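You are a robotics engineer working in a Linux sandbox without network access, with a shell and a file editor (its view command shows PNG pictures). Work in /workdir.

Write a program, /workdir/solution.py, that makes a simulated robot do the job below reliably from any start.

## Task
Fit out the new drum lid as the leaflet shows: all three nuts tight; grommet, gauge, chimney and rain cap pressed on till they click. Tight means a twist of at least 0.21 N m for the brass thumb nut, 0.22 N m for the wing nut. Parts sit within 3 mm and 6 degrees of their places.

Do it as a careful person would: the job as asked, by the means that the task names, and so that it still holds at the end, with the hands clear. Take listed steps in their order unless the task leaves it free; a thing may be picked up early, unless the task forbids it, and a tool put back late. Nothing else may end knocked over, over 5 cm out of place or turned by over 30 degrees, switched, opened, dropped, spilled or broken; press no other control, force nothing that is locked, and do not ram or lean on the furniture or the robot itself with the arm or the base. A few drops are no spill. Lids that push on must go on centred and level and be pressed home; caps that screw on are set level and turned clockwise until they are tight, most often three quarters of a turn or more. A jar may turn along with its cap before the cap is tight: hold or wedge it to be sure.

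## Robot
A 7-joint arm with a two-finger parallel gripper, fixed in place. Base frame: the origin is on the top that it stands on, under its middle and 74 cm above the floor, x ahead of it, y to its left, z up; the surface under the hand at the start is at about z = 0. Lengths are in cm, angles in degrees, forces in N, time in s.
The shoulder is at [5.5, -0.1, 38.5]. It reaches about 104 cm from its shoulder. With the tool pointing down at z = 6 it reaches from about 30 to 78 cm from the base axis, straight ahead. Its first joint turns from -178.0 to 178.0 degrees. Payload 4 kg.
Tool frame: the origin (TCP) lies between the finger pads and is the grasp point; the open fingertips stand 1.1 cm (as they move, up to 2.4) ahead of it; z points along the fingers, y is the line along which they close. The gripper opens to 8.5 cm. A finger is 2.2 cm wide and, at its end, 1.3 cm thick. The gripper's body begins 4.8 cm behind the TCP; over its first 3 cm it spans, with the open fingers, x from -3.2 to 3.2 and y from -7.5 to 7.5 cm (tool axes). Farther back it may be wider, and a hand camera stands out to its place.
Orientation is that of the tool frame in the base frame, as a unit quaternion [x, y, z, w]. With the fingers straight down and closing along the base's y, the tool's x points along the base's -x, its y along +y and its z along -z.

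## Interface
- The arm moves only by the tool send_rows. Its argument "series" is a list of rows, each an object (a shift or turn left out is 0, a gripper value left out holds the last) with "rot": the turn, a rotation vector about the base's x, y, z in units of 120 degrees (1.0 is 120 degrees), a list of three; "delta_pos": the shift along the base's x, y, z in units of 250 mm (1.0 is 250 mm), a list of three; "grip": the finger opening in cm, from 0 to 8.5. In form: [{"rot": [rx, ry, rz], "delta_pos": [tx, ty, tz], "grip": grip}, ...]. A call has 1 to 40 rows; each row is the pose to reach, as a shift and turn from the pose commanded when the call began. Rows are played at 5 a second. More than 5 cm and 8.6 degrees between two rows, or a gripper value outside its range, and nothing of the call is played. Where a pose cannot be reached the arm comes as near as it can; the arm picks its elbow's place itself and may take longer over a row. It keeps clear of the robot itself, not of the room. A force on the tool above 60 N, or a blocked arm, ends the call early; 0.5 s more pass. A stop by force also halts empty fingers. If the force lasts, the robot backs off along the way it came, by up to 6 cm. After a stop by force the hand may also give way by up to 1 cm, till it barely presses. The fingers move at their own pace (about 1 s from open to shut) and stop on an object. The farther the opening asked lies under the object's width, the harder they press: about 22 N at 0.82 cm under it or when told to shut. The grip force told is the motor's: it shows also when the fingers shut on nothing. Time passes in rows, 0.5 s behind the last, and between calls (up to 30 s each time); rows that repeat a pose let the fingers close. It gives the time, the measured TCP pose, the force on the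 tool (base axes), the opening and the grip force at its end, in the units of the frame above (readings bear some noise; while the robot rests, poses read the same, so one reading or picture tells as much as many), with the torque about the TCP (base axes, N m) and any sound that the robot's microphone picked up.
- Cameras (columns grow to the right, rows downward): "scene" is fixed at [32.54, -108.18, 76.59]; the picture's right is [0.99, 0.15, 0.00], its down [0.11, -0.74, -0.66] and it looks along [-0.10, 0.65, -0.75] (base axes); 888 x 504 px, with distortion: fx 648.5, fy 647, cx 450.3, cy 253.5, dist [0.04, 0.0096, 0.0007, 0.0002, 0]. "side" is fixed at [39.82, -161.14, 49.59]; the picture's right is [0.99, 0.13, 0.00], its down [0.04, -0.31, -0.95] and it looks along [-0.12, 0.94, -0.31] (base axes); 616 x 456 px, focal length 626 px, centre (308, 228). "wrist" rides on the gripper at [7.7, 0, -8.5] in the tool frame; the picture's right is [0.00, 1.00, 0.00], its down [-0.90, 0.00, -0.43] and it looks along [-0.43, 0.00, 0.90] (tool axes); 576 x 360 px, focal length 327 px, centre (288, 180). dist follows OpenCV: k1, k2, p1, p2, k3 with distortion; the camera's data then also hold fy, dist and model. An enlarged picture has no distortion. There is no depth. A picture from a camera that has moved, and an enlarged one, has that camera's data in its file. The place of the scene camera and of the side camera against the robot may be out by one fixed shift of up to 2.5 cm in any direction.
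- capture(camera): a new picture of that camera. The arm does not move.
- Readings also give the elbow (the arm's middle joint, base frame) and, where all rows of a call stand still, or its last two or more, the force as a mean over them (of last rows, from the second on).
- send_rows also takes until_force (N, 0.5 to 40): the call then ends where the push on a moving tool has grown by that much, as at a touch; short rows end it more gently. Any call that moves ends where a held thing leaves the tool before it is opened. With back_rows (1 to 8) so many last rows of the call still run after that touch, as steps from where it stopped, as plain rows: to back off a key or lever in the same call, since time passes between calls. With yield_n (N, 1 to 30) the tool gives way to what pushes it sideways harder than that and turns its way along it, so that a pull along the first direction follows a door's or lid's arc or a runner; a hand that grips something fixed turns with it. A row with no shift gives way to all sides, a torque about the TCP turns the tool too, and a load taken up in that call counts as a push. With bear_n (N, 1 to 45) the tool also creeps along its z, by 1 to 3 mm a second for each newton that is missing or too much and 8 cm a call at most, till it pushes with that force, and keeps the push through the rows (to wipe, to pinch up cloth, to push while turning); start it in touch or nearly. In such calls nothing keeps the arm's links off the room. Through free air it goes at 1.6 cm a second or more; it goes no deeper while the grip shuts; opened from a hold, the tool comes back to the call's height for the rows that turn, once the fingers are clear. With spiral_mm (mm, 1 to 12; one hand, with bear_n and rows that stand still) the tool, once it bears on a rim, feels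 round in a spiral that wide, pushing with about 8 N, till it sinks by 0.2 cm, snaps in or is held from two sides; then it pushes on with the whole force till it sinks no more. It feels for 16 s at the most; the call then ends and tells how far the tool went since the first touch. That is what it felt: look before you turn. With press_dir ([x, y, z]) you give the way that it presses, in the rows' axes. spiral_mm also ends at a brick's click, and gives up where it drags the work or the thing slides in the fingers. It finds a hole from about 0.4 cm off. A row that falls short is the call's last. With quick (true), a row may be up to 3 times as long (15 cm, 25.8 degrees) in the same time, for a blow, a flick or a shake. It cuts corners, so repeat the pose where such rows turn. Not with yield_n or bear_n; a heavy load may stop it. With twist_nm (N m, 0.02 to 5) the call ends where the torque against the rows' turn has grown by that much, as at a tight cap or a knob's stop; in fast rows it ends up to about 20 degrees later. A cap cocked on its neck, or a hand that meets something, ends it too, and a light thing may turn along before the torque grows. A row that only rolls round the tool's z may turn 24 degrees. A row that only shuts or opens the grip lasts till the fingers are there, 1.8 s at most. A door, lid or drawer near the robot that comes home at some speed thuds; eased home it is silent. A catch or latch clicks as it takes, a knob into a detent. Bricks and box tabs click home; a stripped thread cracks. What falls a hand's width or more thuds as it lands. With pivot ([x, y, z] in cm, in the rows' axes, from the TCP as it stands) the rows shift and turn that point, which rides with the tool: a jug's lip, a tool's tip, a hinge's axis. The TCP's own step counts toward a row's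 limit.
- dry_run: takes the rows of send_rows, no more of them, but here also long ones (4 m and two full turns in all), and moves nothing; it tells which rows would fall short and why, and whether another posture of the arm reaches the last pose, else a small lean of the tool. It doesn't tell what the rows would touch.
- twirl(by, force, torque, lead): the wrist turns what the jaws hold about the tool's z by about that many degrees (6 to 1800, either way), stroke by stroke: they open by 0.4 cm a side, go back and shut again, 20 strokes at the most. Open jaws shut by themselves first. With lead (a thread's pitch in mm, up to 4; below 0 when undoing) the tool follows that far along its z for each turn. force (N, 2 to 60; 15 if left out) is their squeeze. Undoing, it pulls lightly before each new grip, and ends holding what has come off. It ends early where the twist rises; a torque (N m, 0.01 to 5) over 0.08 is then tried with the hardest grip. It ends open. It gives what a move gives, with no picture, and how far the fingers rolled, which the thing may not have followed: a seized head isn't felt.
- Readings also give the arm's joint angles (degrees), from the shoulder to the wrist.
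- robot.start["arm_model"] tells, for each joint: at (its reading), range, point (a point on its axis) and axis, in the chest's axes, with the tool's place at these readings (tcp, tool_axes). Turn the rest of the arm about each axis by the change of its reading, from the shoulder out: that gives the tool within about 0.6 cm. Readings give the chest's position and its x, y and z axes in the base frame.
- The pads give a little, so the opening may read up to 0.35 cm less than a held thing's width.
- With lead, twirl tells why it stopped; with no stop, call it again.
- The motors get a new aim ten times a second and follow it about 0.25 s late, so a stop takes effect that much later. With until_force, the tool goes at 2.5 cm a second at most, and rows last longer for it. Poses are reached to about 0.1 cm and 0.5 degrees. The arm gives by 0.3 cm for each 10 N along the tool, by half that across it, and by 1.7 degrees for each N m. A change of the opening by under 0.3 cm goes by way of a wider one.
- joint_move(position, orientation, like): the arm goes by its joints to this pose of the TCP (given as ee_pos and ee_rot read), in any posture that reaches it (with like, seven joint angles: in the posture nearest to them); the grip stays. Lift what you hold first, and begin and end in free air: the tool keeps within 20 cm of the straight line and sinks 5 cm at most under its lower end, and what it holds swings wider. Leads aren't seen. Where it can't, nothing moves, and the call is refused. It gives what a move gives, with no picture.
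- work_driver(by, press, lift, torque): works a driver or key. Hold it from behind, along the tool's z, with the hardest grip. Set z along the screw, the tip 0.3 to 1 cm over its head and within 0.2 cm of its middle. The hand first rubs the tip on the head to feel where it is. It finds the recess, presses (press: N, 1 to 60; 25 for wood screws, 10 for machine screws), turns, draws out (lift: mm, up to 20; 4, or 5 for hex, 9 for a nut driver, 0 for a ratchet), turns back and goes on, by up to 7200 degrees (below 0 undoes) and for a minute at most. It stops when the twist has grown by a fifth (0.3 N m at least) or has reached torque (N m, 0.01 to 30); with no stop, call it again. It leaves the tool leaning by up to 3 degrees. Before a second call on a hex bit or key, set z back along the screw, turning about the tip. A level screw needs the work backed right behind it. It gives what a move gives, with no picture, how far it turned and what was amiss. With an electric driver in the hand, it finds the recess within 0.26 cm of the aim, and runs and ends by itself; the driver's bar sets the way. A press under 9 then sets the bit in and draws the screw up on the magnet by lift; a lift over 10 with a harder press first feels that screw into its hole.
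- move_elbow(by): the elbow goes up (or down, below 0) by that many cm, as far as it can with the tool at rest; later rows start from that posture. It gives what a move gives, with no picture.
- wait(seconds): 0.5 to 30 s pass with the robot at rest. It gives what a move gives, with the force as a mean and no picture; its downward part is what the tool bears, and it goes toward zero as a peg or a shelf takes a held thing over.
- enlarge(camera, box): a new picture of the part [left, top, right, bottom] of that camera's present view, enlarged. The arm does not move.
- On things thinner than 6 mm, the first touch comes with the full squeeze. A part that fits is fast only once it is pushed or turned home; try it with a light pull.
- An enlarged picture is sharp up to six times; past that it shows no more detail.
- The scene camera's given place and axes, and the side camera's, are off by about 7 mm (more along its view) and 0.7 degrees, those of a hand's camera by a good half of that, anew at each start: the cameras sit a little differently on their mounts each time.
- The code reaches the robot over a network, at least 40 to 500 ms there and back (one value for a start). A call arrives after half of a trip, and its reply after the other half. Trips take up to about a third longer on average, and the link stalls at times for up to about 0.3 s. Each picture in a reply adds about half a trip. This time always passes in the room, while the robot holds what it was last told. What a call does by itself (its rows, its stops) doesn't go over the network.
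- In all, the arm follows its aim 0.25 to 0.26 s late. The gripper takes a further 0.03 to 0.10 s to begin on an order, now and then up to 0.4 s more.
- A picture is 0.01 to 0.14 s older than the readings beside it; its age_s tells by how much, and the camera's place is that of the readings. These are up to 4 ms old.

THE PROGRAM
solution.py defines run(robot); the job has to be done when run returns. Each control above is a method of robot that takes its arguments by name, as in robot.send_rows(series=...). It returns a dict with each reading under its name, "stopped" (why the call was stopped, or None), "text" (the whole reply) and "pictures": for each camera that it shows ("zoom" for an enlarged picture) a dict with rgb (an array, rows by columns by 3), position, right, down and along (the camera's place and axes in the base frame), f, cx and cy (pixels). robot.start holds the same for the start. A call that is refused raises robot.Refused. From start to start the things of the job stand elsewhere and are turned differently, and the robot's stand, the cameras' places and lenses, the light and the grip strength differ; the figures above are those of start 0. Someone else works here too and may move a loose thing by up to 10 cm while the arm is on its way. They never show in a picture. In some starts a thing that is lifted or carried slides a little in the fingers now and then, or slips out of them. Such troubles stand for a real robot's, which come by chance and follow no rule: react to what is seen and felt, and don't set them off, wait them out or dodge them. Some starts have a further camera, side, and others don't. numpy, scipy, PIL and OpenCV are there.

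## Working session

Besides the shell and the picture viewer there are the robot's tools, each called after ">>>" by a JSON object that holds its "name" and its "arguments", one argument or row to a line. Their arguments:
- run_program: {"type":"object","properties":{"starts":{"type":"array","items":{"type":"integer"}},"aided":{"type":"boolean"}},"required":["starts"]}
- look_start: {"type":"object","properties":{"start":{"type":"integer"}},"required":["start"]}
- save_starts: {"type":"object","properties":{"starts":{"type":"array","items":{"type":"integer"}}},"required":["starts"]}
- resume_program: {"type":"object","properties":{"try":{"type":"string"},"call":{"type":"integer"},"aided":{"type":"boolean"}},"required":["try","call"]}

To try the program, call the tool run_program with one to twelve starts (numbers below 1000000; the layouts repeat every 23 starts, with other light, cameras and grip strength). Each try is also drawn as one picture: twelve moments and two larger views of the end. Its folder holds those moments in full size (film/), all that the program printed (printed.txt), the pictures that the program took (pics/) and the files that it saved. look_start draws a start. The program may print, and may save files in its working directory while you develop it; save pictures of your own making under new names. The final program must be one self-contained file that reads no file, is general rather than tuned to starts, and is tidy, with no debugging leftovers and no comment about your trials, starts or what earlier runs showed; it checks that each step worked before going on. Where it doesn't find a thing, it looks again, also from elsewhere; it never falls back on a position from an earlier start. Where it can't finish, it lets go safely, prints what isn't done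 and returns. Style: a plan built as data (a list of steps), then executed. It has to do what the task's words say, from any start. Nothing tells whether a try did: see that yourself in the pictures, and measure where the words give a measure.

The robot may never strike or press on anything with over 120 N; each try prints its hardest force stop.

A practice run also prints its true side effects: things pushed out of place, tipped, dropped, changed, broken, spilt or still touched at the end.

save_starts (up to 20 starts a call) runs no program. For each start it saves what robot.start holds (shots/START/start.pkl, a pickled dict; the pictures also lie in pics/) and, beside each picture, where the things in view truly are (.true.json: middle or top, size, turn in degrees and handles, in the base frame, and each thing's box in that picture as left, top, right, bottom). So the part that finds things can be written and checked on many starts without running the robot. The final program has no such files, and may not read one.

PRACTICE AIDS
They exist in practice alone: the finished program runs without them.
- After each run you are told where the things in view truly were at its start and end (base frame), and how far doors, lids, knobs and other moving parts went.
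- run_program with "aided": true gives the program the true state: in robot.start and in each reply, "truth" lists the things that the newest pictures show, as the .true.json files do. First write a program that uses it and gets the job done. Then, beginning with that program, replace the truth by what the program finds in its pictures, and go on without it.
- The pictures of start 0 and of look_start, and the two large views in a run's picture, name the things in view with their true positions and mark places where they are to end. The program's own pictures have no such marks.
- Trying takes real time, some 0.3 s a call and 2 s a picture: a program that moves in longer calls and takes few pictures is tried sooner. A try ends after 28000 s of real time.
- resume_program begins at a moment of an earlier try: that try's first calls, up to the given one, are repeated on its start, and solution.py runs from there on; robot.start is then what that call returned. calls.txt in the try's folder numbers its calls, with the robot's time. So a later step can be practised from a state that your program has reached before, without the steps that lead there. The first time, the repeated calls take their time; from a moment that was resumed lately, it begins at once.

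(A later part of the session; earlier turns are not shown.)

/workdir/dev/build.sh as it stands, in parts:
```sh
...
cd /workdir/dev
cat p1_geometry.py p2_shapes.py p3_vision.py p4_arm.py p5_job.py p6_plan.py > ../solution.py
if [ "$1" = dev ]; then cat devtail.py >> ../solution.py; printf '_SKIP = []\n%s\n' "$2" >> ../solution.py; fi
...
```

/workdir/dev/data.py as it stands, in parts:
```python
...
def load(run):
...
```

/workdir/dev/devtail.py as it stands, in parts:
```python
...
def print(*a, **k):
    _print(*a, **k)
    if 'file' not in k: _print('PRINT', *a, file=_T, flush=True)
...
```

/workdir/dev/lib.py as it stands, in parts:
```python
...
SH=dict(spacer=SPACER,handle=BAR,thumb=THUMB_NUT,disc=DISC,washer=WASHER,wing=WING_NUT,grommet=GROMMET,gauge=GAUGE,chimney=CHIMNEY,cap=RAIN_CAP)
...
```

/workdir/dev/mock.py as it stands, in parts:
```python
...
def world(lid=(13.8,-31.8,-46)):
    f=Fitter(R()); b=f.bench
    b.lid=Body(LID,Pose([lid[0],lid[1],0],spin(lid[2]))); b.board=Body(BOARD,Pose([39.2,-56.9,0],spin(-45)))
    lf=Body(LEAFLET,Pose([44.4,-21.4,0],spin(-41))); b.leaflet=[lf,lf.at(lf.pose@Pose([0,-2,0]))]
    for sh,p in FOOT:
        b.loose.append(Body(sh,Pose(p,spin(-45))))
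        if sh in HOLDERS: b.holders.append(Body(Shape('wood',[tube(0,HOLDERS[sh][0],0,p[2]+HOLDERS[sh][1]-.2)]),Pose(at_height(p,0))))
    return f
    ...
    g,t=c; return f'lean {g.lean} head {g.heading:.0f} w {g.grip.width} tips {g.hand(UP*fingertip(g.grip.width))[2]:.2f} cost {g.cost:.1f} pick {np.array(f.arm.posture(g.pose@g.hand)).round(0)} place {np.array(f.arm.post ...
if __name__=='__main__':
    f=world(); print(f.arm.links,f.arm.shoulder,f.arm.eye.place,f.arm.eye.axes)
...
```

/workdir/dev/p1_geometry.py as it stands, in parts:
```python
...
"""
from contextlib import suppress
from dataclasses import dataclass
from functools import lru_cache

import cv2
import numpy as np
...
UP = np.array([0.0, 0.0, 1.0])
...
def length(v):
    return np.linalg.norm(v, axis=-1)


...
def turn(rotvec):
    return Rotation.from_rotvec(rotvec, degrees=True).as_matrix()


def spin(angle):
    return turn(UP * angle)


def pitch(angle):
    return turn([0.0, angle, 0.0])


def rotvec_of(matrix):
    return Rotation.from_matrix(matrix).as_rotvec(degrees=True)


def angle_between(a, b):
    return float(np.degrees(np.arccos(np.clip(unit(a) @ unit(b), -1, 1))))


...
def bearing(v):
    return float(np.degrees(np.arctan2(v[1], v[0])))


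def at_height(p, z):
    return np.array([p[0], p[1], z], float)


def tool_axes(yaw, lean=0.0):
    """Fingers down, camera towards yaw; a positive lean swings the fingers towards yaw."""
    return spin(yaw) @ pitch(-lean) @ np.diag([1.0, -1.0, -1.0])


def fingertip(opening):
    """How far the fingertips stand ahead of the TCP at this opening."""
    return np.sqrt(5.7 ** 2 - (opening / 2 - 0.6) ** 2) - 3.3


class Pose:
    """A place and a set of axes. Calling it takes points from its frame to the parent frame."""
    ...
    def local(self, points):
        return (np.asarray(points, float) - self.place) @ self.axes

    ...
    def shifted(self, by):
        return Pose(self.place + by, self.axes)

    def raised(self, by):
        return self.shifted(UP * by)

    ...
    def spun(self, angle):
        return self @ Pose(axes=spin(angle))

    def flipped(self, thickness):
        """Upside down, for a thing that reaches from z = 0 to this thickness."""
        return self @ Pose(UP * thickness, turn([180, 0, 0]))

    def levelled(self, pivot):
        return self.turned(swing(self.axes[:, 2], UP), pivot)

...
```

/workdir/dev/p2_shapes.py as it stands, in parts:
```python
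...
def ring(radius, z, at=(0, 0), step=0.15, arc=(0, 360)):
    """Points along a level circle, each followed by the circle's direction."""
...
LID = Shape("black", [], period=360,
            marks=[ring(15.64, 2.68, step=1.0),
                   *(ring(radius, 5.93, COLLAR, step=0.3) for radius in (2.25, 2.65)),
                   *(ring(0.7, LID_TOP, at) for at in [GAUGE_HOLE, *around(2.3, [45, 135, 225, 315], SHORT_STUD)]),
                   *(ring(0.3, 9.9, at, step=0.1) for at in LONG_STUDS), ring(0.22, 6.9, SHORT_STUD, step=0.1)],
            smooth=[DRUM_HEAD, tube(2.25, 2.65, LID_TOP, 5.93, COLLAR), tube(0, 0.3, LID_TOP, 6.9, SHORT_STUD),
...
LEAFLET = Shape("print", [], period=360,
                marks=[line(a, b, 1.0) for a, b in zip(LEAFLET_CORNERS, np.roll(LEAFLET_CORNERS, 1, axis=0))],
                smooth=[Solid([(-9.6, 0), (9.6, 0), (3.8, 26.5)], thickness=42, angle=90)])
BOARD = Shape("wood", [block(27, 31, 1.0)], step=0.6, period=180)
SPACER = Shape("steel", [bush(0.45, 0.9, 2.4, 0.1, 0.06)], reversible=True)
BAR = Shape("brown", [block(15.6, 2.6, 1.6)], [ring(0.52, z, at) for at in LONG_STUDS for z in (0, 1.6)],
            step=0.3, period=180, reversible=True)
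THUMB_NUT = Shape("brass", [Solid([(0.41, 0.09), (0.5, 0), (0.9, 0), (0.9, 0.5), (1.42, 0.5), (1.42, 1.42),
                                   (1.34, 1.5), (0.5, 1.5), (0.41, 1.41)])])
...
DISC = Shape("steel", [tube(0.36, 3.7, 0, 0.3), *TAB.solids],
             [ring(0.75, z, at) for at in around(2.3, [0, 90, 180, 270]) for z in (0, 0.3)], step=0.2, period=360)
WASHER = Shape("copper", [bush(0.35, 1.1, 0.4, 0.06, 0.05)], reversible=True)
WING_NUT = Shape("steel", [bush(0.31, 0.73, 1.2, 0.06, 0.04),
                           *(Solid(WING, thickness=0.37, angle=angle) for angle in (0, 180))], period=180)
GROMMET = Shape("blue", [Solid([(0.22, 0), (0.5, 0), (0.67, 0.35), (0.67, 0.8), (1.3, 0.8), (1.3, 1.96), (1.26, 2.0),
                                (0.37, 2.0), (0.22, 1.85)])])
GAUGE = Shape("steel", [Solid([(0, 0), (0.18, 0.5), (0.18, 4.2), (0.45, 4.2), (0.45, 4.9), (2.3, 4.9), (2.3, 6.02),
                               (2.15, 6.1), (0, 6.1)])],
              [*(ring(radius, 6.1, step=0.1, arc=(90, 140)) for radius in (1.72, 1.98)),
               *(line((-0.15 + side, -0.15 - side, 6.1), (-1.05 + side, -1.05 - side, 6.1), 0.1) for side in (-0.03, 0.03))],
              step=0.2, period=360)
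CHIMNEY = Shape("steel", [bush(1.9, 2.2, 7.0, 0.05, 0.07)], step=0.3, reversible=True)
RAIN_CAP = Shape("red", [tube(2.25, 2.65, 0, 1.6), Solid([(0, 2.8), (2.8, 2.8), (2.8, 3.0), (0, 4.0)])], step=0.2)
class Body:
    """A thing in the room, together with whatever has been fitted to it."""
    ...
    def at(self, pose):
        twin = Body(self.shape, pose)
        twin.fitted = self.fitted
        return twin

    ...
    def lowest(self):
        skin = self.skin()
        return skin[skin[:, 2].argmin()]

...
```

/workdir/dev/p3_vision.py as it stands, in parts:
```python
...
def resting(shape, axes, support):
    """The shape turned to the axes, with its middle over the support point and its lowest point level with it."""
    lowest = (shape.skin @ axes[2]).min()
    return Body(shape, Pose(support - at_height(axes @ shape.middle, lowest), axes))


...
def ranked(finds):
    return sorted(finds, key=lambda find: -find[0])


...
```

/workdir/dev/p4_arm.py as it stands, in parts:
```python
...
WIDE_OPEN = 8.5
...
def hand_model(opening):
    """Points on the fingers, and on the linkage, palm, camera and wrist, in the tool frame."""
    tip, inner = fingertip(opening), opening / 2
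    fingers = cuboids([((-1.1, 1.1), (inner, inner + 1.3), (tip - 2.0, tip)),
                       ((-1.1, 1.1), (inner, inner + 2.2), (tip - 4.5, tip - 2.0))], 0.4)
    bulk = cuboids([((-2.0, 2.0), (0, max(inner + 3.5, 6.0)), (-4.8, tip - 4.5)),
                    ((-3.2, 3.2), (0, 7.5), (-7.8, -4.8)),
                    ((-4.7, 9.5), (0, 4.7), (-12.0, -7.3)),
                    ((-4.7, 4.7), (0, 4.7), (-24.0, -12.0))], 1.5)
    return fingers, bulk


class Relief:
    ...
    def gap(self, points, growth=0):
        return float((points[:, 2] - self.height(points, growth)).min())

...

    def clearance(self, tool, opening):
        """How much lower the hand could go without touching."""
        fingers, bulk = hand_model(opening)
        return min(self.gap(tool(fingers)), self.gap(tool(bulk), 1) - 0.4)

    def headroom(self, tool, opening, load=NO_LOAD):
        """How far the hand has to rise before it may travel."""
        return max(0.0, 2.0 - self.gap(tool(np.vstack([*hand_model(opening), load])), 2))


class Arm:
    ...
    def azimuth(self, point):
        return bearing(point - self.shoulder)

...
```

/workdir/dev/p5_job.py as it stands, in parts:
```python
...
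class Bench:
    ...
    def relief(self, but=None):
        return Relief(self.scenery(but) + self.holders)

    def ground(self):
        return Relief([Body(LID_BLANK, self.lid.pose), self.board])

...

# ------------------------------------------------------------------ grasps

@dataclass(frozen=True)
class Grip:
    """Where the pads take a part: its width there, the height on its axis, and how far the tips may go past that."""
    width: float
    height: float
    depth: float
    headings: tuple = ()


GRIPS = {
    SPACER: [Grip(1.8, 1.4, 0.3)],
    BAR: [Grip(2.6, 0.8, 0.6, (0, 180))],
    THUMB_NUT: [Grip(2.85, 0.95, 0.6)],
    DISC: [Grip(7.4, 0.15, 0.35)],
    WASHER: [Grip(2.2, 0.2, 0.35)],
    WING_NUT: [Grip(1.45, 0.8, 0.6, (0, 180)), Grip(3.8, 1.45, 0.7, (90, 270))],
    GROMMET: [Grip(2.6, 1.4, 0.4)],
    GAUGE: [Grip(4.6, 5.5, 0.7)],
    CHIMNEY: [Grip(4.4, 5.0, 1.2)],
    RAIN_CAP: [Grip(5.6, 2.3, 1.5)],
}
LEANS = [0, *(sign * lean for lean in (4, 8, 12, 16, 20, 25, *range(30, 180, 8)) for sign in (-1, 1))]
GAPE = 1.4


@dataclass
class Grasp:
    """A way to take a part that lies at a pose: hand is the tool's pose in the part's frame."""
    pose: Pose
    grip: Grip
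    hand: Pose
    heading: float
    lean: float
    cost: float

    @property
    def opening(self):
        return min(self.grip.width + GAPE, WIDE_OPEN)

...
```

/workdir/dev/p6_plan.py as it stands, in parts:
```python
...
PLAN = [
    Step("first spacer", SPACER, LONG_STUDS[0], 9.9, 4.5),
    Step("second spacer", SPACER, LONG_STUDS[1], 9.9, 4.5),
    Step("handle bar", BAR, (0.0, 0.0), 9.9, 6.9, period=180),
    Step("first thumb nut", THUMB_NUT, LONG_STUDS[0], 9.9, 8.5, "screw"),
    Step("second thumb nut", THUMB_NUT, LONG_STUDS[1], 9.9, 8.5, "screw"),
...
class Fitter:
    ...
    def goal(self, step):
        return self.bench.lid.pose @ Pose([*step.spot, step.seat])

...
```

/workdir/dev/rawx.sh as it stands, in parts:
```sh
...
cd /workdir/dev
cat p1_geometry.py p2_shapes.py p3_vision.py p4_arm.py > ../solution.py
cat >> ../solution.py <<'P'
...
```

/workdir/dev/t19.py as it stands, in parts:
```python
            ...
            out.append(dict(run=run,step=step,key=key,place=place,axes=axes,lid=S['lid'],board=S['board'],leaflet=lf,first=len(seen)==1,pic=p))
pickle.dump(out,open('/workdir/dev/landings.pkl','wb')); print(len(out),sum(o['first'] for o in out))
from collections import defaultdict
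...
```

```bash
cd /workdir/dev; python3 - <<'EOF'
s=open('p5_job.py').read()
i=s.index('# ------------------------------------------------------------------ grasps')
new='''# ------------------------------------------------------------------ grasps

@dataclass(frozen=True)
class Grip:
    """Where the pads take a part: its width there, the height on its axis, and how far the tips may go past that."""
    width: float
    height: float
    depth: float
    cost: float = 0.0
    headings: tuple = ()


GRIPS = {
    SPACER: [Grip(1.8, 1.4, 0.3), Grip(1.8, 2.0, 0.3, 2.0)],
    BAR: [Grip(2.6, 0.8, 0.6, 0.0, (0, 180))],
    THUMB_NUT: [Grip(2.85, 0.95, 0.6)],
    DISC: [Grip(7.4, 0.15, 0.35)],
    WASHER: [Grip(2.2, 0.2, 0.35)],
    WING_NUT: [Grip(1.45, 0.8, 0.6, 0.0, (0, 180)), Grip(3.8, 1.45, 0.7, 1.0, (90, 270))],
    GROMMET: [Grip(2.6, 1.4, 0.4), Grip(2.6, 1.65, 0.3, 2.0)],
    GAUGE: [Grip(4.6, 5.5, 0.7), Grip(0.36, 2.8, 0.6, 2.0)],
    CHIMNEY: [Grip(4.4, 5.0, 1.2)],
    RAIN_CAP: [Grip(5.6, 2.3, 1.5)],
}
# The tilts at which a part may be let go: it stays so, or it falls upright.
RESTING_TILTS = {SPACER: (0, 25, 90), BAR: (0, 45, 90), THUMB_NUT: (0, 30, 90), DISC: (0, 35, 68), WASHER: (0, 40),
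                 WING_NUT: (0, 25, 90), GROMMET: (49, 90), GAUGE: (66, 90), CHIMNEY: (0, 20, 90), RAIN_CAP: (0, 30, 90)}
LEANS = [0, *(sign * lean for lean in (4, 8, 12, 16, 20, 25, *range(30, 180, 6)) for sign in (-1, 1)), 180]
STEEPEST_SLANT = 52
GAPE = 1.4


@dataclass
class Grasp:
    """A way to take a part that lies at a pose: hand is the tool's pose in the part's frame.

    A pinch takes the part anyhow, only to move it to where there is more room.
    """
    pose: Pose
    hand: Pose
    width: float
    cost: float
    pinch: bool

    @property
    def opening(self):
        return min(self.width + GAPE, WIDE_OPEN)


def slant(tool):
    return angle_between(tool.axes[:, 2], -UP)


class Planner:
    """Chooses how to take a part so that it can also be put where it is wanted."""

    def __init__(self, bench, part, tried):
        self.arm, self.board, self.part, self.tried = bench.arm, bench.board, part, tried
        self.relief, self.emptied = bench.relief(), bench.relief(but=part)
        self.grasps = sorted([*self.square_grasps(), *self.pinches()], key=lambda grasp: grasp.cost)

    def dislike(self, tool):
        """The arm's strain, and more for each earlier attempt that had the fingers in the same places."""
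        return self.arm.strain(tool) + slant(tool) / 15 + 3 * sum(
            length(tool.place - other.place) < 2.5 and abs(tool.axes[:, 1] @ other.axes[:, 1]) > 0.9
            for other in self.tried)

    def variants(self, pose, anchor, axes, grip, cost, pinch=False):
        """The grasps at a point of the part that go more or less deep, with the pads' middle or their sides."""
        hand = Pose(anchor - axes[:, 2] * fingertip(grip.width), axes)
        cost += grip.cost + self.dislike(pose @ hand)
        return [Grasp(pose, hand.shifted(axes @ [slide, 0, grip.depth * share]), grip.width,
                      cost + 3 * (1 - share) + 3 * abs(slide), pinch)
                for share in (1.0, 0.7, 0.4, 0.15) for slide in (0.0, -0.7, 0.7) if cost < np.inf]

    def square_grasps(self):
        """Grasps across the part's axis, in which the pads line it up."""
        shape, poses = self.part.shape, [self.part.pose]
        if shape.reversible:
            poses.append(self.part.pose.flipped(shape.high[2]))
        for pose, grip in product(poses, GRIPS[shape]):
            level = bearing(pose.axes[2]) if 2 < pose.tilt < 178 else 0.0
            for heading, lean in product(grip.headings or level + np.arange(0, 360, 15), LEANS):
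                axes = tool_axes(heading, lean)
                _, slope, down = pose.axes[2] @ axes
                if -down > np.cos(np.radians(STEEPEST_SLANT)) and abs(slope) < 0.45:
                    yield from self.variants(pose, UP * grip.height, axes, grip, 5 * abs(slope))

    def pinches(self):
        """Grasps along or across the way the part lies."""
        pose, skin = self.part.pose, self.part.skin()
        for heading in {round(bearing(pose.axes[:, k]) + 90 * n) % 360 for k in (0, 2) for n in range(4)}:
            frame = Pose(self.part.middle, spin(heading))
            band = frame.local(skin)
            band = band[abs(band[:, 0]) < 1.1]
            ends = [band[side * band[:, 1] > (side * band[:, 1]).max() - 0.05].mean(axis=0) for side in (-1, 1)]
            (_, width, rise), centre = ends[1] - ends[0], pose.local(frame(np.mean(ends, axis=0)))
            if width < WIDE_OPEN - 1.2 and abs(ends[1][0] - ends[0][0]) < 0.3 * width:
                grip = Grip(width, 0.0, min(0.4 * np.ptp(band[:, 2]), 1.2) + abs(rise) / 4, 6.0)
                for lean in (0, -12, 12, -25, 25):
                    yield from self.variants(pose, centre, pose.axes.T @ tool_axes(heading, lean), grip, 0.0, True)

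    def effort(self, grasp, pose, relief, slack=0.0):
        """What it costs to have the hand on the part at this pose and to rise from there; infinite if it cannot be.

        The fingers may land up to slack too early, as the part can fall the rest of the way.
        """
        tool = pose @ grasp.hand
        strain = self.arm.strain(tool)
        if strain == np.inf:
            return np.inf
        fingers, bulk = np.minimum(relief.clearances(tool, grasp.opening), self.emptied.clearances(tool, grasp.width))
        if fingers < -0.05 - slack or bulk < min(fingers, 0.0):
            return np.inf
        rise = self.emptied.headroom(tool, grasp.opening, grasp.hand.local(self.part.shape.specks))
        return max(strain, self.arm.strain(tool.raised(rise + 1.0))) + 4 * max(0.0, -0.3 - fingers)

    def best(self, targets, slack, limit=np.inf):
        """The cheapest pair of a grasp and one of the (extra cost, pose) targets offered for it, or None."""
        best = None
        for grasp in self.grasps:
            if grasp.cost >= limit:
                break
            offers = [(grasp.cost + extra + slant(pose @ grasp.hand) / 15, pose) for extra, pose in targets(grasp)
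                      if slant(pose @ grasp.hand) < STEEPEST_SLANT]
            start = self.effort(grasp, grasp.pose, self.relief) / 2 if offers else np.inf
            for cost, pose in offers if start < limit else ():
                cost += start + length(rotvec_of(pose.axes @ grasp.pose.axes.T)) / 120
                if cost < limit:
                    cost += self.effort(grasp, pose, self.emptied, slack)
                if cost < limit:
                    best, limit = (grasp, pose), cost
        return best

    def direct(self, goal, turns, slack, limit):
        """Straight to the goal, turned about its axis by one of the (extra cost, angle) turns."""
        targets = [(extra, goal.spun(angle)) for extra, angle in turns]
        return self.best(lambda grasp: () if grasp.pinch or slant(grasp.hand) > STEEPEST_SLANT else targets, slack, limit)

    def layover(self):
        """To another, free spot on the board, as upright as can be and else lying across the arm's way."""
        shape, spots = self.part.shape, self.board.pose([(x, y, 1.0) for x in range(-9, 10, 3) for y in range(-12, 13, 3)])
        rings = [ring(radius, 0, step=0.5)[:, :3] for radius in np.arange(0.5, shape.size / 2 + 6, 0.5)]
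        room = [np.cumprod([self.relief.gap(spot + points) > -0.1 for points in rings]).sum() for spot in spots]
        spots = [spot for _, spot in ranked([(free - length(spot - self.board.middle) / 8, spot)
                                             for free, spot in zip(room, spots) if 0.5 * free > shape.size / 2 + 0.5])[:3]]

        def targets(grasp):
            pose, hinge = grasp.pose, (grasp.pose @ grasp.hand).axes[:, 1]
            choices = [pose.axes]
            if not grasp.pinch:
                square = np.array([np.cross(grasp.hand.axes[:, 1], UP), grasp.hand.axes[:, 1], UP])
                choices = [pitch(sign * tilt) @ square for tilt in RESTING_TILTS[shape] for sign in (-1, 1)]
            for axes in choices:
                if slant(Pose(axes=axes) @ grasp.hand) < STEEPEST_SLANT:
                    hinge = axes @ grasp.hand.axes[:, 1]
                    for spot, side in product(spots, (0, 90, 180, 270)):
                        turned = spin(self.arm.azimuth(spot) + side - bearing(hinge)) @ axes
                        yield Pose(axes=axes).tilt / 4, resting(shape, turned, spot).pose
        return self.best(targets, 1.0)

'''
open('p5_job.py','w').write(s[:i]+new)
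s=open('p1_geometry.py').read()
s=s.replace("from functools import lru_cache\n","from functools import lru_cache\nfrom itertools import product\n")
open('p1_geometry.py','w').write(s)
s=open('p4_arm.py').read()
s=s.replace('''    def clearance(self, tool, opening):
        """How much lower the hand could go without touching."""
        fingers, bulk = hand_model(opening)
        return min(self.gap(tool(fingers)), self.gap(tool(bulk), 1) - 0.4)
''','''    def clearances(self, tool, opening):
        """How much lower the fingers, and the rest of the hand, could go without touching."""
        fingers, bulk = hand_model(opening)
        return self.gap(tool(fingers)), self.gap(tool(bulk), 1) - 0.4
''')
s=s.replace("((-4.7, 4.7), (0, 4.7), (-24.0, -12.0))]","((-4.7, 4.7), (0, 4.7), (-32.0, -12.0))]")
open('p4_arm.py','w').write(s)
EOF
cat > t20.py <<'EOF'
# planner on recorded landings: chain of layovers till direct
from mock import *
NAMES=[s.name for s in PLAN]
def scene(o):
    f=world(); b=f.bench; k=NAMES.index(o['step'])
    b.lid=Body(LID,Pose(*o['lid'])); b.board=Body(BOARD,Pose(*o['board']))
    lf=Body(LEAFLET,Pose(at_height(o['leaflet']['centre'],0),spin(o['leaflet']['yaw']))); b.leaflet=[lf,lf.at(lf.pose@Pose([0,-.4,0]))]
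    parts=list(b.loose)
    for s,p in zip(PLAN[:k],parts): b.loose.remove(p); p.pose=Pose([*s.spot,s.seat]); b.lid.fitted.append(p)
    part=parts[k]; part.pose=Pose(o['place'],o['axes'])
    return f,part,PLAN[k]
def plan(f,part,step):
    pl=Planner(f.bench,part,[]); turns=[(6.0 if a and part.shape is GAUGE else 0.0,a) for a in range(0,360,step.period or 15)]
    slack=0.0 if step.fastening=='press' else max(.3,.5*(step.mouth-step.seat))
    c=pl.direct(f.goal(step),turns,slack,12)
    if c: return 'D',c
    c=pl.layover()
    if c: return 'L',c
    return 'D',pl.direct(f.goal(step),turns,slack,np.inf)
def desc(kind,c):
    g,t=c; return f"{kind}{'p' if g.pinch else ''} w{g.width:.1f} s{slant(g.pose@g.hand):.0f}/{slant(t@g.hand):.0f} c{g.cost:.1f}"+(f" ->t{t.tilt:.0f}" if kind=='L' else '')
def chain(o):
    f,part,step=scene(o); out=[]
    for n in range(5):
        kind,c=plan(f,part,step)
        if not c: return False,out+['NONE']
        out.append(desc(kind,c))
        if kind=='D': return True,out
        t=c[1]; tilt=t.tilt
        if not c[0].pinch and tilt<46 and part.shape not in (GROMMET,GAUGE): part.pose=resting(part.shape,t.levelled(t.place).axes,at_height(t(part.shape.middle),1)).pose
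        else: part.pose=t
    return False,out
if __name__=='__main__':
    O=pickle.load(open('landings.pkl','rb'))
    for i,o in sorted(enumerate(O),key=lambda io:io[1]['key']):
        if len(sys.argv)>1 and o['key'] not in sys.argv[1:]: continue
        t0=time.time(); ok,out=chain(o); P=Pose(o['place'],o['axes'])
        if not ok or len(out)>1 or P.tilt>5 or time.time()-t0>5: print(i,o['run'][4:],o['key'],P(SH[o['key']].middle).round(1),f't{P.tilt:.0f}','OK ' if ok else 'BAD',*out,f'{time.time()-t0:.0f}s',sep=' | ',flush=True)
EOF
export OMP_NUM_THREADS=1; (timeout 560 python3 t20.py spacer thumb handle disc washer > /tmp/o1 2>&1 &  timeout 560 python3 t20.py wing grommet gauge chimney cap > /tmp/o2 2>&1; wait); cat /tmp/o1 /tmp/o2
```

```text
18 | start1 | disc | [  7.7 -38.9   5. ] | t0 | BAD | NONE | 59s
62 | start3 | disc | [ 20.1 -43.3   5. ] | t0 | BAD | NONE | 63s
75 | start4 | disc | [ 28.1 -47.8   1.4] | t15 | OK  | D w7.4 s4/12 c3.2 | 2s
112 | start8 | disc | [ 36.5 -49.8   3.2] | t32 | OK  | D w7.4 s16/25 c5.8 | 2s
120 | start9 | handle | [ 25.9 -57.    2.5] | t10 | OK  | D w2.6 s2/8 c0.2 | 0s
3 | start0 | spacer | [ 28.5 -53.8   2.2] | t0 | OK  | D w1.8 s8/8 c2.5 | 21s
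4 | start0 | spacer | [ 31.1 -56.2   2.1] | t0 | OK  | D w1.8 s0/0 c2.0 | 15s
5 | start0 | spacer | [  9.8 -27.5   5.7] | t0 | BAD | NONE | 88s
13 | start1 | spacer | [ 20.8 -43.9   5.6] | t0 | OK  | D w1.8 s8/8 c2.5 | 14s
14 | start1 | spacer | [ 31.7 -57.3   2.2] | t0 | OK  | D w1.8 s0/0 c2.0 | 12s
25 | start11 | spacer | [ 28.2 -53.7   2.1] | t0 | OK  | D w1.8 s8/8 c2.5 | 19s
26 | start11 | spacer | [ 11.5 -24.    5.3] | t90 | OK  | L w1.8 s16/6 c8.3 ->t90 | L w1.8 s28/41 c9.7 ->t25 | D w1.8 s0/0 c2.0 | 41s
32 | start2 | spacer | [ 15.9 -37.3   5.7] | t0 | OK  | D w1.8 s4/4 c2.3 | 9s
33 | start2 | spacer | [ 16.5 -42.3   5.6] | t0 | OK  | D w1.8 s0/0 c2.0 | 8s
46 | start23 | spacer | [ 28.2 -53.8   2.1] | t0 | OK  | D w1.8 s8/8 c2.5 | 25s
56 | start3 | spacer | [ 28.3 -53.8   2.1] | t0 | OK  | D w1.8 s8/8 c2.5 | 22s
70 | start4 | spacer | [ 16.  -37.4   5.5] | t0 | OK  | D w1.8 s4/4 c2.3 | 10s
71 | start4 | spacer | [ 31.6 -56.7   2.2] | t0 | OK  | D w1.8 s0/0 c2.0 | 17s
79 | start5 | spacer | [ 28.2 -53.6   2.1] | t0 | OK  | D w1.8 s8/8 c2.5 | 22s
80 | start5 | spacer | [ 31.8 -57.2   2.2] | t0 | OK  | D w1.8 s0/0 c2.0 | 14s
94 | start6 | spacer | [ 25.7 -46.6   0.8] | t90 | OK  | Lp w2.4 s0/0 c9.9 ->t90 | L w1.8 s36/29 c2.4 ->t25 | D w1.8 s8/8 c2.5 | 69s
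44 | start2 | cap | [ 33.9 -41.1   3.1] | t64 | OK  | L w5.6 s34/30 c2.3 ->t0 | D w5.6 s4/4 c0.3 | 8s
67 | start3 | cap | [ 35.9 -36.3   1.8] | t158 | OK  | L w5.6 s20/48 c5.1 ->t90 | D w5.6 s48/42 c4.7 | 9s
68 | start3 | cap | [ 43.1 -50.    3.5] | t87 | OK  | D w5.6 s39/48 c5.6 | 1s
69 | start3 | cap | [ 14.7 -23.2  12.7] | t18 | OK  | D w5.6 s9/12 c1.4 | 1s
93 | start5 | cap | [ 41.1 -34.4   1.9] | t176 | OK  | L w5.6 s40/48 c5.5 ->t90 | D w5.6 s42/48 c5.0 | 8s
127 | start9 | cap | [ 40.  -33.9   2.1] | t163 | BAD | NONE | 7s
11 | start0 | chimney | [ 37.7 -39.9   4.5] | t0 | OK  | D w4.4 s8/8 c0.5 | 5s
42 | start2 | chimney | [ 38.3 -33.6   2.2] | t90 | OK  | Lp w7.0 s0/0 c6.9 ->t90 | L w4.4 s24/46 c2.4 ->t20 | D w4.4 s8/8 c0.5 | 20s
43 | start2 | chimney | [ 29.8 -63.7   3.2] | t90 | OK  | D w4.4 s41/48 c5.9 | 2s
78 | start4 | chimney | [ 40.  -35.3   2.4] | t93 | OK  | L w4.4 s31/46 c6.6 ->t20 | D w4.4 s8/8 c0.5 | 17s
90 | start5 | chimney | [ 24.9 -24.6   6.7] | t90 | OK  | L w4.4 s42/48 c4.9 ->t0 | D w4.4 s8/8 c0.5 | 11s
91 | start5 | chimney | [ 38.7 -55.1   3.1] | t90 | OK  | L w4.4 s33/40 c5.5 ->t20 | D w4.4 s8/8 c0.6 | 9s
92 | start5 | chimney | [ 20.6 -58.2   3.1] | t89 | OK  | D w4.4 s41/48 c4.7 | 2s
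107 | start7 | chimney | [ 39.4 -30.7   2.1] | t90 | OK  | Lp w7.0 s0/0 c6.1 ->t90 | L w4.4 s24/46 c2.3 ->t20 | D w4.4 s8/8 c0.5 | 18s
116 | start8 | chimney | [ 16.  -23.2   8.6] | t18 | OK  | D w4.4 s7/25 c0.5 | 1s
126 | start9 | chimney | [ 15.4 -21.1   8.7] | t21 | OK  | D w4.4 s9/30 c1.0 | 1s
10 | start0 | gauge | [ 50.8 -50.3   2.2] | t66 | OK  | Lp w6.3 s0/0 c8.6 ->t66 | L w4.6 s0/0 c0.1 ->t66 | D w4.6 s51/16 c6.1 | 31s
22 | start1 | gauge | [ 46.7 -43.3   4.1] | t179 | BAD | NONE | 10s
55 | start23 | gauge | [ 40.6 -34.7   3. ] | t179 | BAD | NONE | 10s
99 | start6 | gauge | [ 58.4 -51.    2.9] | t180 | BAD | NONE | 5s
40 | start2 | grommet | [ 39.  -50.2   2.1] | t90 | BAD | L w2.6 s36/36 c2.4 ->t90 | L w2.6 s30/11 c2.0 ->t49 | L w2.6 s11/11 c0.7 ->t49 | L w2.6 s5/5 c0.3 ->t49 | L w2.6 s11/11 c0.7 ->t49 | 74s
41 | start2 | grommet | [ 23.7 -58.6   2.2] | t90 | OK  | D w2.6 s48/42 c7.1 | 2s
114 | start8 | grommet | [ 39.  -48.3   2. ] | t50 | OK  | L w2.6 s16/17 c1.1 ->t49 | D w2.6 s29/20 c3.8 | 45s
115 | start8 | grommet | [ 37.9 -61.2   2.1] | t89 | OK  | L w2.6 s0/41 c0.0 ->t49 | D w2.6 s37/12 c3.5 | 25s
125 | start9 | grommet | [ 30.7 -37.3   1. ] | t49 | OK  | Lp w2.6 s0/0 c9.0 ->t49 | D w2.6 s1/48 c2.6 | 38s
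39 | start2 | wing | [  7.9 -42.6   5.7] | t100 | BAD | Lp w3.6 s0/0 c6.9 ->t100 | Lp w3.6 s12/12 c7.7 ->t100 | Lp w3.6 s12/12 c7.7 ->t100 | Lp w3.6 s12/12 c7.7 ->t100 | Lp w3.6 s12/12 c7.7 ->t100 | 7s
53 | start23 | wing | [ 22.1 -51.1   0.6] | t92 | BAD | Lp w3.7 s0/0 c6.9 ->t92 | Lp w2.2 s0/0 c6.0 ->t92 | Lp w2.2 s0/0 c6.0 ->t92 | Lp w2.2 s0/0 c6.0 ->t92 | Lp w2.2 s0/0 c6.0 ->t92 | 13s
87 | start5 | wing | [ 10.  -40.6   5.3] | t96 | BAD | NONE | 3s
124 | start9 | wing | [ 28.3 -60.7   2.1] | t7 | OK  | D w1.4 s4/4 c0.6 | 0s
```

```bash
cd /workdir/dev; python3 - <<'EOF'
s=open('p5_job.py').read()
i=s.index('@dataclass\nclass Grasp:')
new='''@dataclass
class Grasp:
    """A way to take a part that lies at a pose: hand is the tool's pose in the part's frame.

    A pinch takes the part anyhow, only to move it to where there is more room.
    """
    pose: Pose
    hand: Pose
    grip: Grip
    cost: float
    pinch: bool

    @property
    def opening(self):
        return min(self.grip.width + GAPE, WIDE_OPEN)

    def variants(self):
        """The same grasp going more or less deep, with the middle of the pads or with their sides."""
        return [replace(self, hand=self.hand @ Pose([slide, 0, self.grip.depth * share]),
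                        cost=self.cost + 3 * (1 - share) + 3 * abs(slide))
                for slide in (0.0, -0.7, 0.7) for share in (1.0, 0.7, 0.4, 0.15)]


def slant(axes):
    return math.degrees(math.acos(min(1.0, max(-1.0, -axes[2, 2]))))


class Planner:
    """Chooses how to take a part so that it can also be put where it is wanted."""

    def __init__(self, bench, part, tried):
        self.arm, self.board, self.part, self.tried = bench.arm, bench.board, part, tried
        self.relief, self.emptied, self.efforts = bench.relief(), bench.relief(but=part), {}
        self.grasps = sorted([*self.square_grasps(), *self.pinches()], key=lambda grasp: grasp.cost)

    def grasp(self, pose, anchor, axes, grip, cost, pinch=False):
        """A grasp with the fingertips at the anchor. Each earlier attempt with the fingers there adds to its cost."""
        hand = Pose(anchor - axes[:, 2] * fingertip(grip.width), axes)
        tool = pose @ hand
        repeats = sum(length(tool.place - other.place) < 2.5 and abs(tool.axes[:, 1] @ other.axes[:, 1]) > 0.9
                      for other in self.tried)
        return Grasp(pose, hand, grip, cost + grip.cost + self.arm.strain(tool) + slant(tool.axes) / 15 + 3 * repeats, pinch)

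    def square_grasps(self):
        """Grasps across the part's axis, in which the pads line it up."""
        shape, poses = self.part.shape, [self.part.pose]
        if shape.reversible:
            poses.append(self.part.pose.flipped(shape.high[2]))
        for pose, grip in product(poses, GRIPS[shape]):
            level = bearing(pose.axes[2]) if 2 < pose.tilt < 178 else 0.0
            for heading, lean in product(grip.headings or level + np.arange(0, 360, 15), LEANS):
                axes = tool_axes(heading, lean)
                slope = abs(pose.axes[2] @ axes[:, 1])
                if slant(pose.axes @ axes) < STEEPEST_SLANT and slope < 0.45:
                    yield self.grasp(pose, UP * grip.height, axes, grip, 5 * slope)

    def pinches(self):
        """Grasps along or across the way the part lies."""
        pose, skin = self.part.pose, self.part.skin()
        for heading in {round(bearing(pose.axes[:, k]) + 90 * n) % 360 for k in (0, 2) for n in range(4)}:
            frame = Pose(self.part.middle, spin(heading))
            band = frame.local(skin)
            band = band[abs(band[:, 0]) < 1.1]
            ends = [band[side * band[:, 1] > (side * band[:, 1]).max() - 0.05].mean(axis=0) for side in (-1, 1)]
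            (skew, width, _), anchor = ends[1] - ends[0], pose.local(frame(np.mean(ends, axis=0)))
            if width < WIDE_OPEN - 1.2 and abs(skew) < 0.3 * width:
                grip = Grip(width, 0.0, min(0.4 * np.ptp(band[:, 2]), 1.2), 6.0)
                for lean in (0, -12, 12, -25, 25):
                    yield self.grasp(pose, anchor, pose.axes.T @ tool_axes(heading, lean), grip, 0.0, pinch=True)

    def effort(self, grasp, pose, relief, slack=0.0):
        """What it costs to have the hand on the part at this pose and to rise from there; infinite if it cannot be.

        The fingers may land up to slack too early, where the part can fall the rest of the way.
        """
        tool = pose @ grasp.hand
        key = (relief, slack, grasp.opening, *np.rint(50 * np.append(tool.place, tool.axes)))
        if key not in self.efforts:
            fingers, bulk = np.minimum(relief.clearances(tool, grasp.opening),
                                       self.emptied.clearances(tool, grasp.grip.width)) + 0.05
            self.efforts[key] = np.inf
            if fingers > -slack and bulk > -min(slack, 0.3):
                rise = self.emptied.headroom(tool, grasp.opening, grasp.hand.local(self.part.shape.specks))
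                strain = max(self.arm.strain(tool), self.arm.strain(tool.raised(rise + 1.0)))
                self.efforts[key] = strain + 4 * max(0.0, -0.3 - fingers)
        return self.efforts[key]

    def best(self, targets, slack, limit):
        """The cheapest pair of a grasp and one of the (extra cost, pose) targets offered for it, or None."""
        best = None
        for approach in self.grasps:
            offers = [(extra + slant(pose.axes @ approach.hand.axes) / 15 + 1.5 * length((pose.axes - approach.pose.axes).ravel()) / 8 ** 0.5, pose)
                      for extra, pose in (targets(approach) if approach.cost < limit else ())
                      if slant(pose.axes @ approach.hand.axes) < STEEPEST_SLANT]
            for grasp in approach.variants() if offers else ():
                for extra, pose in offers:
                    cost = grasp.cost + extra
                    if cost < limit:
                        cost += self.effort(grasp, grasp.pose, self.relief) / 2
                    if cost < limit:
                        cost += self.effort(grasp, pose, self.emptied, slack)
                    if cost < limit:
                        best, limit = (grasp, pose), cost
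        return best

    def direct(self, goal, turns, slack, limit):
        """Straight to the goal, turned about its axis by one of the (extra cost, angle) turns."""
        targets = [(extra, goal.spun(angle)) for extra, angle in turns]
        return self.best(lambda grasp: () if grasp.pinch else targets, slack, limit)

    def free_spots(self):
        """The three spots of the board with the most room around them."""
        radii = np.arange(0.5, self.part.shape.size / 2 + 6, 0.5)
        spots = []
        for x, y in product(range(-9, 10, 3), range(-12, 13, 3)):
            spot = self.board.pose([x, y, 1.0])
            room = next((r for r in radii if self.relief.gap(spot + ring(r, 0, step=0.3)[:, :3]) < -0.1), radii[-1])
            if room > self.part.shape.size / 2 + 1.0:
                spots.append((room - np.hypot(x, y) / 4, spot))
        return [spot for _, spot in ranked(spots)[:3]]

    def layover(self):
        """To a free spot on the board, as upright as can be and with its top not pointing away from the arm."""
        shape, spots = self.part.shape, self.free_spots()

        def targets(grasp):
            hinge = grasp.hand.axes[:, 1]
            choices = [grasp.pose.axes] if grasp.pinch else [
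                pitch(sign * tilt) @ [np.cross(hinge, UP), hinge, UP] for tilt in RESTING_TILTS[shape] for sign in (-1, 1)]
            for axes in choices:
                tilt = Pose(axes=axes).tilt
                top = bearing(axes[:, 2] if 5 < tilt < 175 else -(axes @ grasp.hand.axes)[:, 0])
                for spot, side in product(spots, (90, 180, 270)) if slant(axes @ grasp.hand.axes) < STEEPEST_SLANT else ():
                    yield tilt / 4, resting(shape, spin(self.arm.azimuth(spot) + side - top) @ axes, spot).pose
        return self.best(targets, 1.0, np.inf)

'''
open('p5_job.py','w').write(s[:i]+new)
s=open('p1_geometry.py').read()
s=s.replace("from contextlib import suppress\nfrom dataclasses import dataclass\n","import math\nfrom contextlib import suppress\nfrom dataclasses import dataclass, replace\n")
s=s.replace('''def spin(angle):
    return turn(UP * angle)


def pitch(angle):
    return turn([0.0, angle, 0.0])
''','''def spin(angle):
    c, s = math.cos(math.radians(angle)), math.sin(math.radians(angle))
    return np.array([[c, -s, 0], [s, c, 0], [0, 0, 1]])


def pitch(angle):
    c, s = math.cos(math.radians(angle)), math.sin(math.radians(angle))
    return np.array([[c, 0, s], [0, 1, 0], [-s, 0, c]])
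''')
open('p1_geometry.py','w').write(s)
s=open('t20.py').read()
s=s.replace("w{g.width:.1f} s{slant(g.pose@g.hand):.0f}/{slant(t@g.hand):.0f}","w{g.grip.width:.1f} s{slant((g.pose@g.hand).axes):.0f}/{slant((t@g.hand).axes):.0f}")
s=s.replace("    return f,part,PLAN[k]","    sunk=-b.ground().gap(part.lowest[None]); part.pose=part.pose.raised(sunk if 0<sunk<.35 else 0)\n    return f,part,PLAN[k]")
s=s.replace("def plan(f,part,step):","def plan(f,part,step,n=0):").replace("slack,12)","slack,12+6*n)").replace("plan(f,part,step)\n","plan(f,part,step,n)\n")
open('t20.py','w').write(s)
EOF
export OMP_NUM_THREADS=1; (timeout 560 python3 t20.py spacer thumb handle disc washer > /tmp/o1 2>&1 &  timeout 560 python3 t20.py wing grommet gauge chimney cap > /tmp/o2 2>&1; wait); cat /tmp/o1 /tmp/o2
```

```text
75 | start4 | disc | [ 28.1 -47.8   1.4] | t15 | OK  | D w7.4 s7/8 c3.3 | 1s
112 | start8 | disc | [ 36.5 -49.8   3.2] | t32 | OK  | D w7.4 s16/25 c5.8 | 1s
120 | start9 | handle | [ 25.9 -57.    2.5] | t10 | OK  | D w2.6 s2/8 c0.2 | 0s
5 | start0 | spacer | [  9.8 -27.5   5.7] | t0 | BAD | NONE | 18s
26 | start11 | spacer | [ 11.5 -24.    5.3] | t90 | OK  | L w1.8 s15/0 c7.5 ->t90 | L w1.8 s18/47 c4.8 ->t25 | D w1.8 s0/0 c0.0 | 5s
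94 | start6 | spacer | [ 25.7 -46.6   0.8] | t90 | OK  | Lp w2.4 s0/0 c9.0 ->t90 | D w1.8 s42/48 c7.8 | 7s
111 | start8 | thumb | [ 26.9 -48.6   1. ] | t14 | OK  | D w2.9 s10/4 c1.6 | 1s
28 | start11 | washer | [  8.5 -38.1   6.6] | t39 | OK  | D w2.2 s39/0 c3.4 | 3s
85 | start5 | washer | [ 17.1 -42.6   5.4] | t90 | OK  | L w2.2 s16/44 c2.4 ->t40 | D w2.2 s0/0 c0.9 | 2s
86 | start5 | washer | [ 26.9 -61.1   1.7] | t32 | OK  | D w2.2 s8/30 c2.4 | 3s
44 | start2 | cap | [ 33.9 -41.1   3.1] | t64 | OK  | L w5.6 s34/30 c2.3 ->t0 | D w5.6 s4/4 c0.3 | 5s
67 | start3 | cap | [ 35.9 -36.3   1.8] | t158 | OK  | L w5.6 s26/42 c5.6 ->t90 | D w5.6 s48/42 c4.7 | 3s
68 | start3 | cap | [ 43.1 -50.    3.5] | t87 | OK  | D w5.6 s39/48 c5.3 | 1s
69 | start3 | cap | [ 14.7 -23.2  12.7] | t18 | OK  | D w5.6 s9/12 c1.4 | 1s
93 | start5 | cap | [ 41.1 -34.4   1.9] | t176 | OK  | L w5.6 s41/48 c4.9 ->t90 | D w5.6 s48/42 c4.6 | 3s
127 | start9 | cap | [ 40.  -33.9   2.1] | t163 | BAD | NONE | 2s
42 | start2 | chimney | [ 38.3 -33.6   2.2] | t90 | OK  | Lp w7.0 s0/0 c6.9 ->t90 | D w4.4 s42/48 c4.8 | 3s
43 | start2 | chimney | [ 29.8 -63.7   3.2] | t90 | OK  | D w4.4 s41/48 c5.9 | 1s
78 | start4 | chimney | [ 40.  -35.3   2.4] | t93 | OK  | L w4.4 s31/46 c6.6 ->t20 | D w4.4 s8/8 c0.5 | 4s
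90 | start5 | chimney | [ 24.9 -24.6   6.7] | t90 | OK  | L w4.4 s42/48 c4.9 ->t0 | D w4.4 s8/8 c0.5 | 5s
91 | start5 | chimney | [ 38.7 -55.1   3.1] | t90 | OK  | L w4.4 s33/40 c5.4 ->t20 | D w4.4 s8/8 c0.6 | 4s
92 | start5 | chimney | [ 20.6 -58.2   3.1] | t89 | OK  | D w4.4 s41/48 c4.7 | 2s
107 | start7 | chimney | [ 39.4 -30.7   2.1] | t90 | OK  | Lp w7.0 s0/0 c6.1 ->t90 | L w4.4 s24/46 c2.5 ->t20 | D w4.4 s8/8 c0.5 | 4s
116 | start8 | chimney | [ 16.  -23.2   8.6] | t18 | OK  | D w4.4 s7/25 c0.5 | 1s
126 | start9 | chimney | [ 15.4 -21.1   8.7] | t21 | OK  | D w4.4 s9/30 c1.0 | 1s
10 | start0 | gauge | [ 50.8 -50.3   2.2] | t66 | OK  | Lp w6.3 s0/0 c7.8 ->t66 | D w4.6 s18/48 c1.6 | 5s
22 | start1 | gauge | [ 46.7 -43.3   4.1] | t179 | BAD | NONE | 3s
55 | start23 | gauge | [ 40.6 -34.7   3. ] | t179 | BAD | NONE | 3s
99 | start6 | gauge | [ 58.4 -51.    2.9] | t180 | BAD | NONE | 2s
40 | start2 | grommet | [ 39.  -50.2   2.1] | t90 | OK  | L w2.6 s36/36 c2.4 ->t90 | D w2.6 s48/42 c7.8 | 3s
41 | start2 | grommet | [ 23.7 -58.6   2.2] | t90 | OK  | D w2.6 s48/42 c7.1 | 1s
114 | start8 | grommet | [ 39.  -48.3   2. ] | t50 | OK  | L w2.6 s16/17 c1.1 ->t49 | D w2.6 s29/20 c3.8 | 6s
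115 | start8 | grommet | [ 37.9 -61.2   2.1] | t89 | OK  | L w2.6 s1/41 c0.0 ->t49 | D w2.6 s41/8 c2.7 | 3s
125 | start9 | grommet | [ 30.7 -37.3   1. ] | t49 | OK  | Lp w2.6 s0/0 c8.1 ->t49 | D w2.6 s29/20 c3.7 | 7s
39 | start2 | wing | [  7.9 -42.6   5.7] | t100 | BAD | Lp w3.6 s0/0 c6.0 ->t100 | Lp w2.3 s0/0 c6.0 ->t100 | Lp w3.6 s0/0 c6.0 ->t100 | Lp w2.3 s0/0 c6.0 ->t100 | Lp w3.6 s0/0 c6.0 ->t100 | 3s
53 | start23 | wing | [ 22.1 -51.1   0.6] | t92 | BAD | Lp w3.7 s0/0 c6.0 ->t92 | Lp w3.7 s0/0 c6.0 ->t92 | Lp w3.7 s0/0 c6.0 ->t92 | Lp w3.7 s0/0 c6.0 ->t92 | Lp w3.7 s0/0 c6.0 ->t92 | 2s
87 | start5 | wing | [ 10.  -40.6   5.3] | t96 | BAD | NONE | 1s
124 | start9 | wing | [ 28.3 -60.7   2.1] | t7 | OK  | D w1.4 s7/0 c0.8 | 0s
```

```bash
cd /workdir/dev; cat > t21.py <<'EOF'
from t20 import *
O=pickle.load(open('landings.pkl','rb'))
for i in map(int,sys.argv[1:]):
    f,part,step=scene(O[i]); pl=Planner(f.bench,part,[]); print('==',i,O[i]['key'],part.pose.axes[2],'spots',np.array(pl.free_spots()).round(0).tolist(),len(pl.grasps))
    rows=[]
    for a in pl.grasps:
        if a.cost==np.inf: continue
        cl=[(min(c:=np.minimum(pl.relief.clearances(g.pose@g.hand,g.opening),pl.emptied.clearances(g.pose@g.hand,g.grip.width))),c) for g in a.variants()]
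        m,c=max(cl,key=lambda x:x[0]); rows.append((m,a.pinch,a.grip.width,round(slant(a.hand.axes)),round(slant((a.pose@a.hand).axes)),c,round(a.cost,1)))
    seen=set()
    for r in sorted(rows,key=lambda r:-r[0]):
        k=(r[1],round(r[2],1),r[3]//12)
        if k not in seen: seen.add(k); print('  pinch' if r[1] else '  square',f'w{r[2]:.1f} lean {r[3]} slant {r[4]} clear {r[5]} cost {r[6]}')
EOF
export OMP_NUM_THREADS=1; python3 t21.py 53 87 22 127
```

```text
== 53 wing [ 0.26  0.97 -0.03] spots [[35.0, -61.0, 1.0], [37.0, -63.0, 1.0], [33.0, -59.0, 1.0]] 74
  pinch w3.7 lean 92 slant 0 clear [0.63 3.44] cost 6.0
  pinch w3.7 lean 80 slant 12 clear [0.55 3.03] cost 7.4
  pinch w3.7 lean 104 slant 12 clear [0.55 3.07] cost 6.8
  pinch w3.7 lean 117 slant 25 clear [0.47 2.77] cost 7.7
  square w3.8 lean 90 slant 15 clear [-0.22  2.05] cost 3.3
  square w3.8 lean 96 slant 16 clear [-0.24  1.91] cost 3.3
  square w3.8 lean 78 slant 20 clear [-0.3   1.24] cost 5.1
  square w3.8 lean 108 slant 22 clear [-0.31  1.49] cost 3.8
  square w3.8 lean 120 slant 32 clear [-0.38  0.91] cost 4.4
  pinch w2.2 lean 92 slant 12 clear [-0.39  0.38] cost 6.8
== 87 wing [-0.19  0.98 -0.11] spots [[35.0, -61.0, 1.0], [37.0, -63.0, 1.0], [33.0, -59.0, 1.0]] 64
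  square w3.8 lean 48 slant 49 clear [-0.31  1.12] cost 5.6
  square w3.8 lean 78 slant 21 clear [-0.31  0.5 ] cost 3.3
  square w3.8 lean 60 slant 38 clear [-0.32  1.93] cost 4.4
  square w3.8 lean 84 slant 16 clear [-0.32 -0.2 ] cost 3.0
  square w3.8 lean 96 slant 11 clear [-0.32 -0.45] cost 2.6
  pinch w3.8 lean 71 slant 25 clear [-0.66  3.17] cost 7.7
  pinch w3.8 lean 84 slant 12 clear [-0.67  2.14] cost 6.8
  pinch w3.8 lean 96 slant 0 clear [-0.68  1.78] cost 6.0
  pinch w2.2 lean 96 slant 25 clear [-1.72  0.16] cost 7.7
  pinch w2.2 lean 95 slant 25 clear [-2.06  1.7 ] cost 7.7
== 22 gauge [ 0.   -0.01 -1.  ] spots [[33.0, -59.0, 1.0], [35.0, -61.0, 1.0], [37.0, -63.0, 1.0]] 856
  square w0.4 lean 168 slant 12 clear [0.63 0.74] cost 3.6
  square w0.4 lean 180 slant 1 clear [2.   0.29] cost 2.9
  square w0.4 lean 162 slant 17 clear [1.45 0.12] cost 3.1
  square w0.4 lean 150 slant 30 clear [ 0.95 -0.96] cost 5.0
  square w0.4 lean 138 slant 42 clear [-1.22 -1.72] cost 5.7
  square w4.6 lean 174 slant 6 clear [-2.4  -2.34] cost 0.7
  square w4.6 lean 180 slant 1 clear [-2.44 -2.45] cost 0.1
  pinch w4.6 lean 179 slant 0 clear [-2.75 -2.42] cost 6.3
  square w4.6 lean 162 slant 18 clear [-2.92 -3.03] cost 1.3
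  pinch w4.6 lean 155 slant 25 clear [-3.29 -3.37] cost 7.7
  square w4.6 lean 150 slant 30 clear [-2.66 -3.66] cost 3.3
  pinch w4.6 lean 167 slant 12 clear [-2.56 -4.28] cost 6.8
  square w4.6 lean 138 slant 42 clear [-3.04 -4.43] cost 3.8
== 127 cap [-0.29  0.   -0.96] spots [[35.0, -61.0, 1.0], [33.0, -59.0, 1.0], [37.0, -63.0, 1.0]] 428
  square w5.6 lean 174 slant 12 clear [0.73 1.52] cost 2.4
  square w5.6 lean 180 slant 17 clear [0.68 1.71] cost 2.5
  square w5.6 lean 162 slant 9 clear [ 0.98 -0.79] cost 2.7
  pinch w6.0 lean 150 slant 25 clear [-1.42 -1.12] cost 7.7
  pinch w6.0 lean 159 slant 12 clear [-1.49 -2.32] cost 6.8
  square w5.6 lean 150 slant 38 clear [-2.54  0.43] cost 3.9
  square w5.6 lean 138 slant 40 clear [-2.64  0.15] cost 4.1
  pinch w5.6 lean 175 slant 12 clear [-2.37 -2.66] cost 7.2
  square w5.6 lean 126 slant 51 clear [-2.78 -1.68] cost 6.9
  pinch w5.6 lean 163 slant 0 clear [-2.63 -4.67] cost 7.1
  pinch w5.6 lean 151 slant 12 clear [-2.83 -7.42] cost 8.3
  pinch w5.6 lean 138 slant 25 clear [ -3.36 -17.13] cost 7.7
  square w5.6 lean 114 slant 49 clear [ -4.79 -23.72] cost 4.2
```

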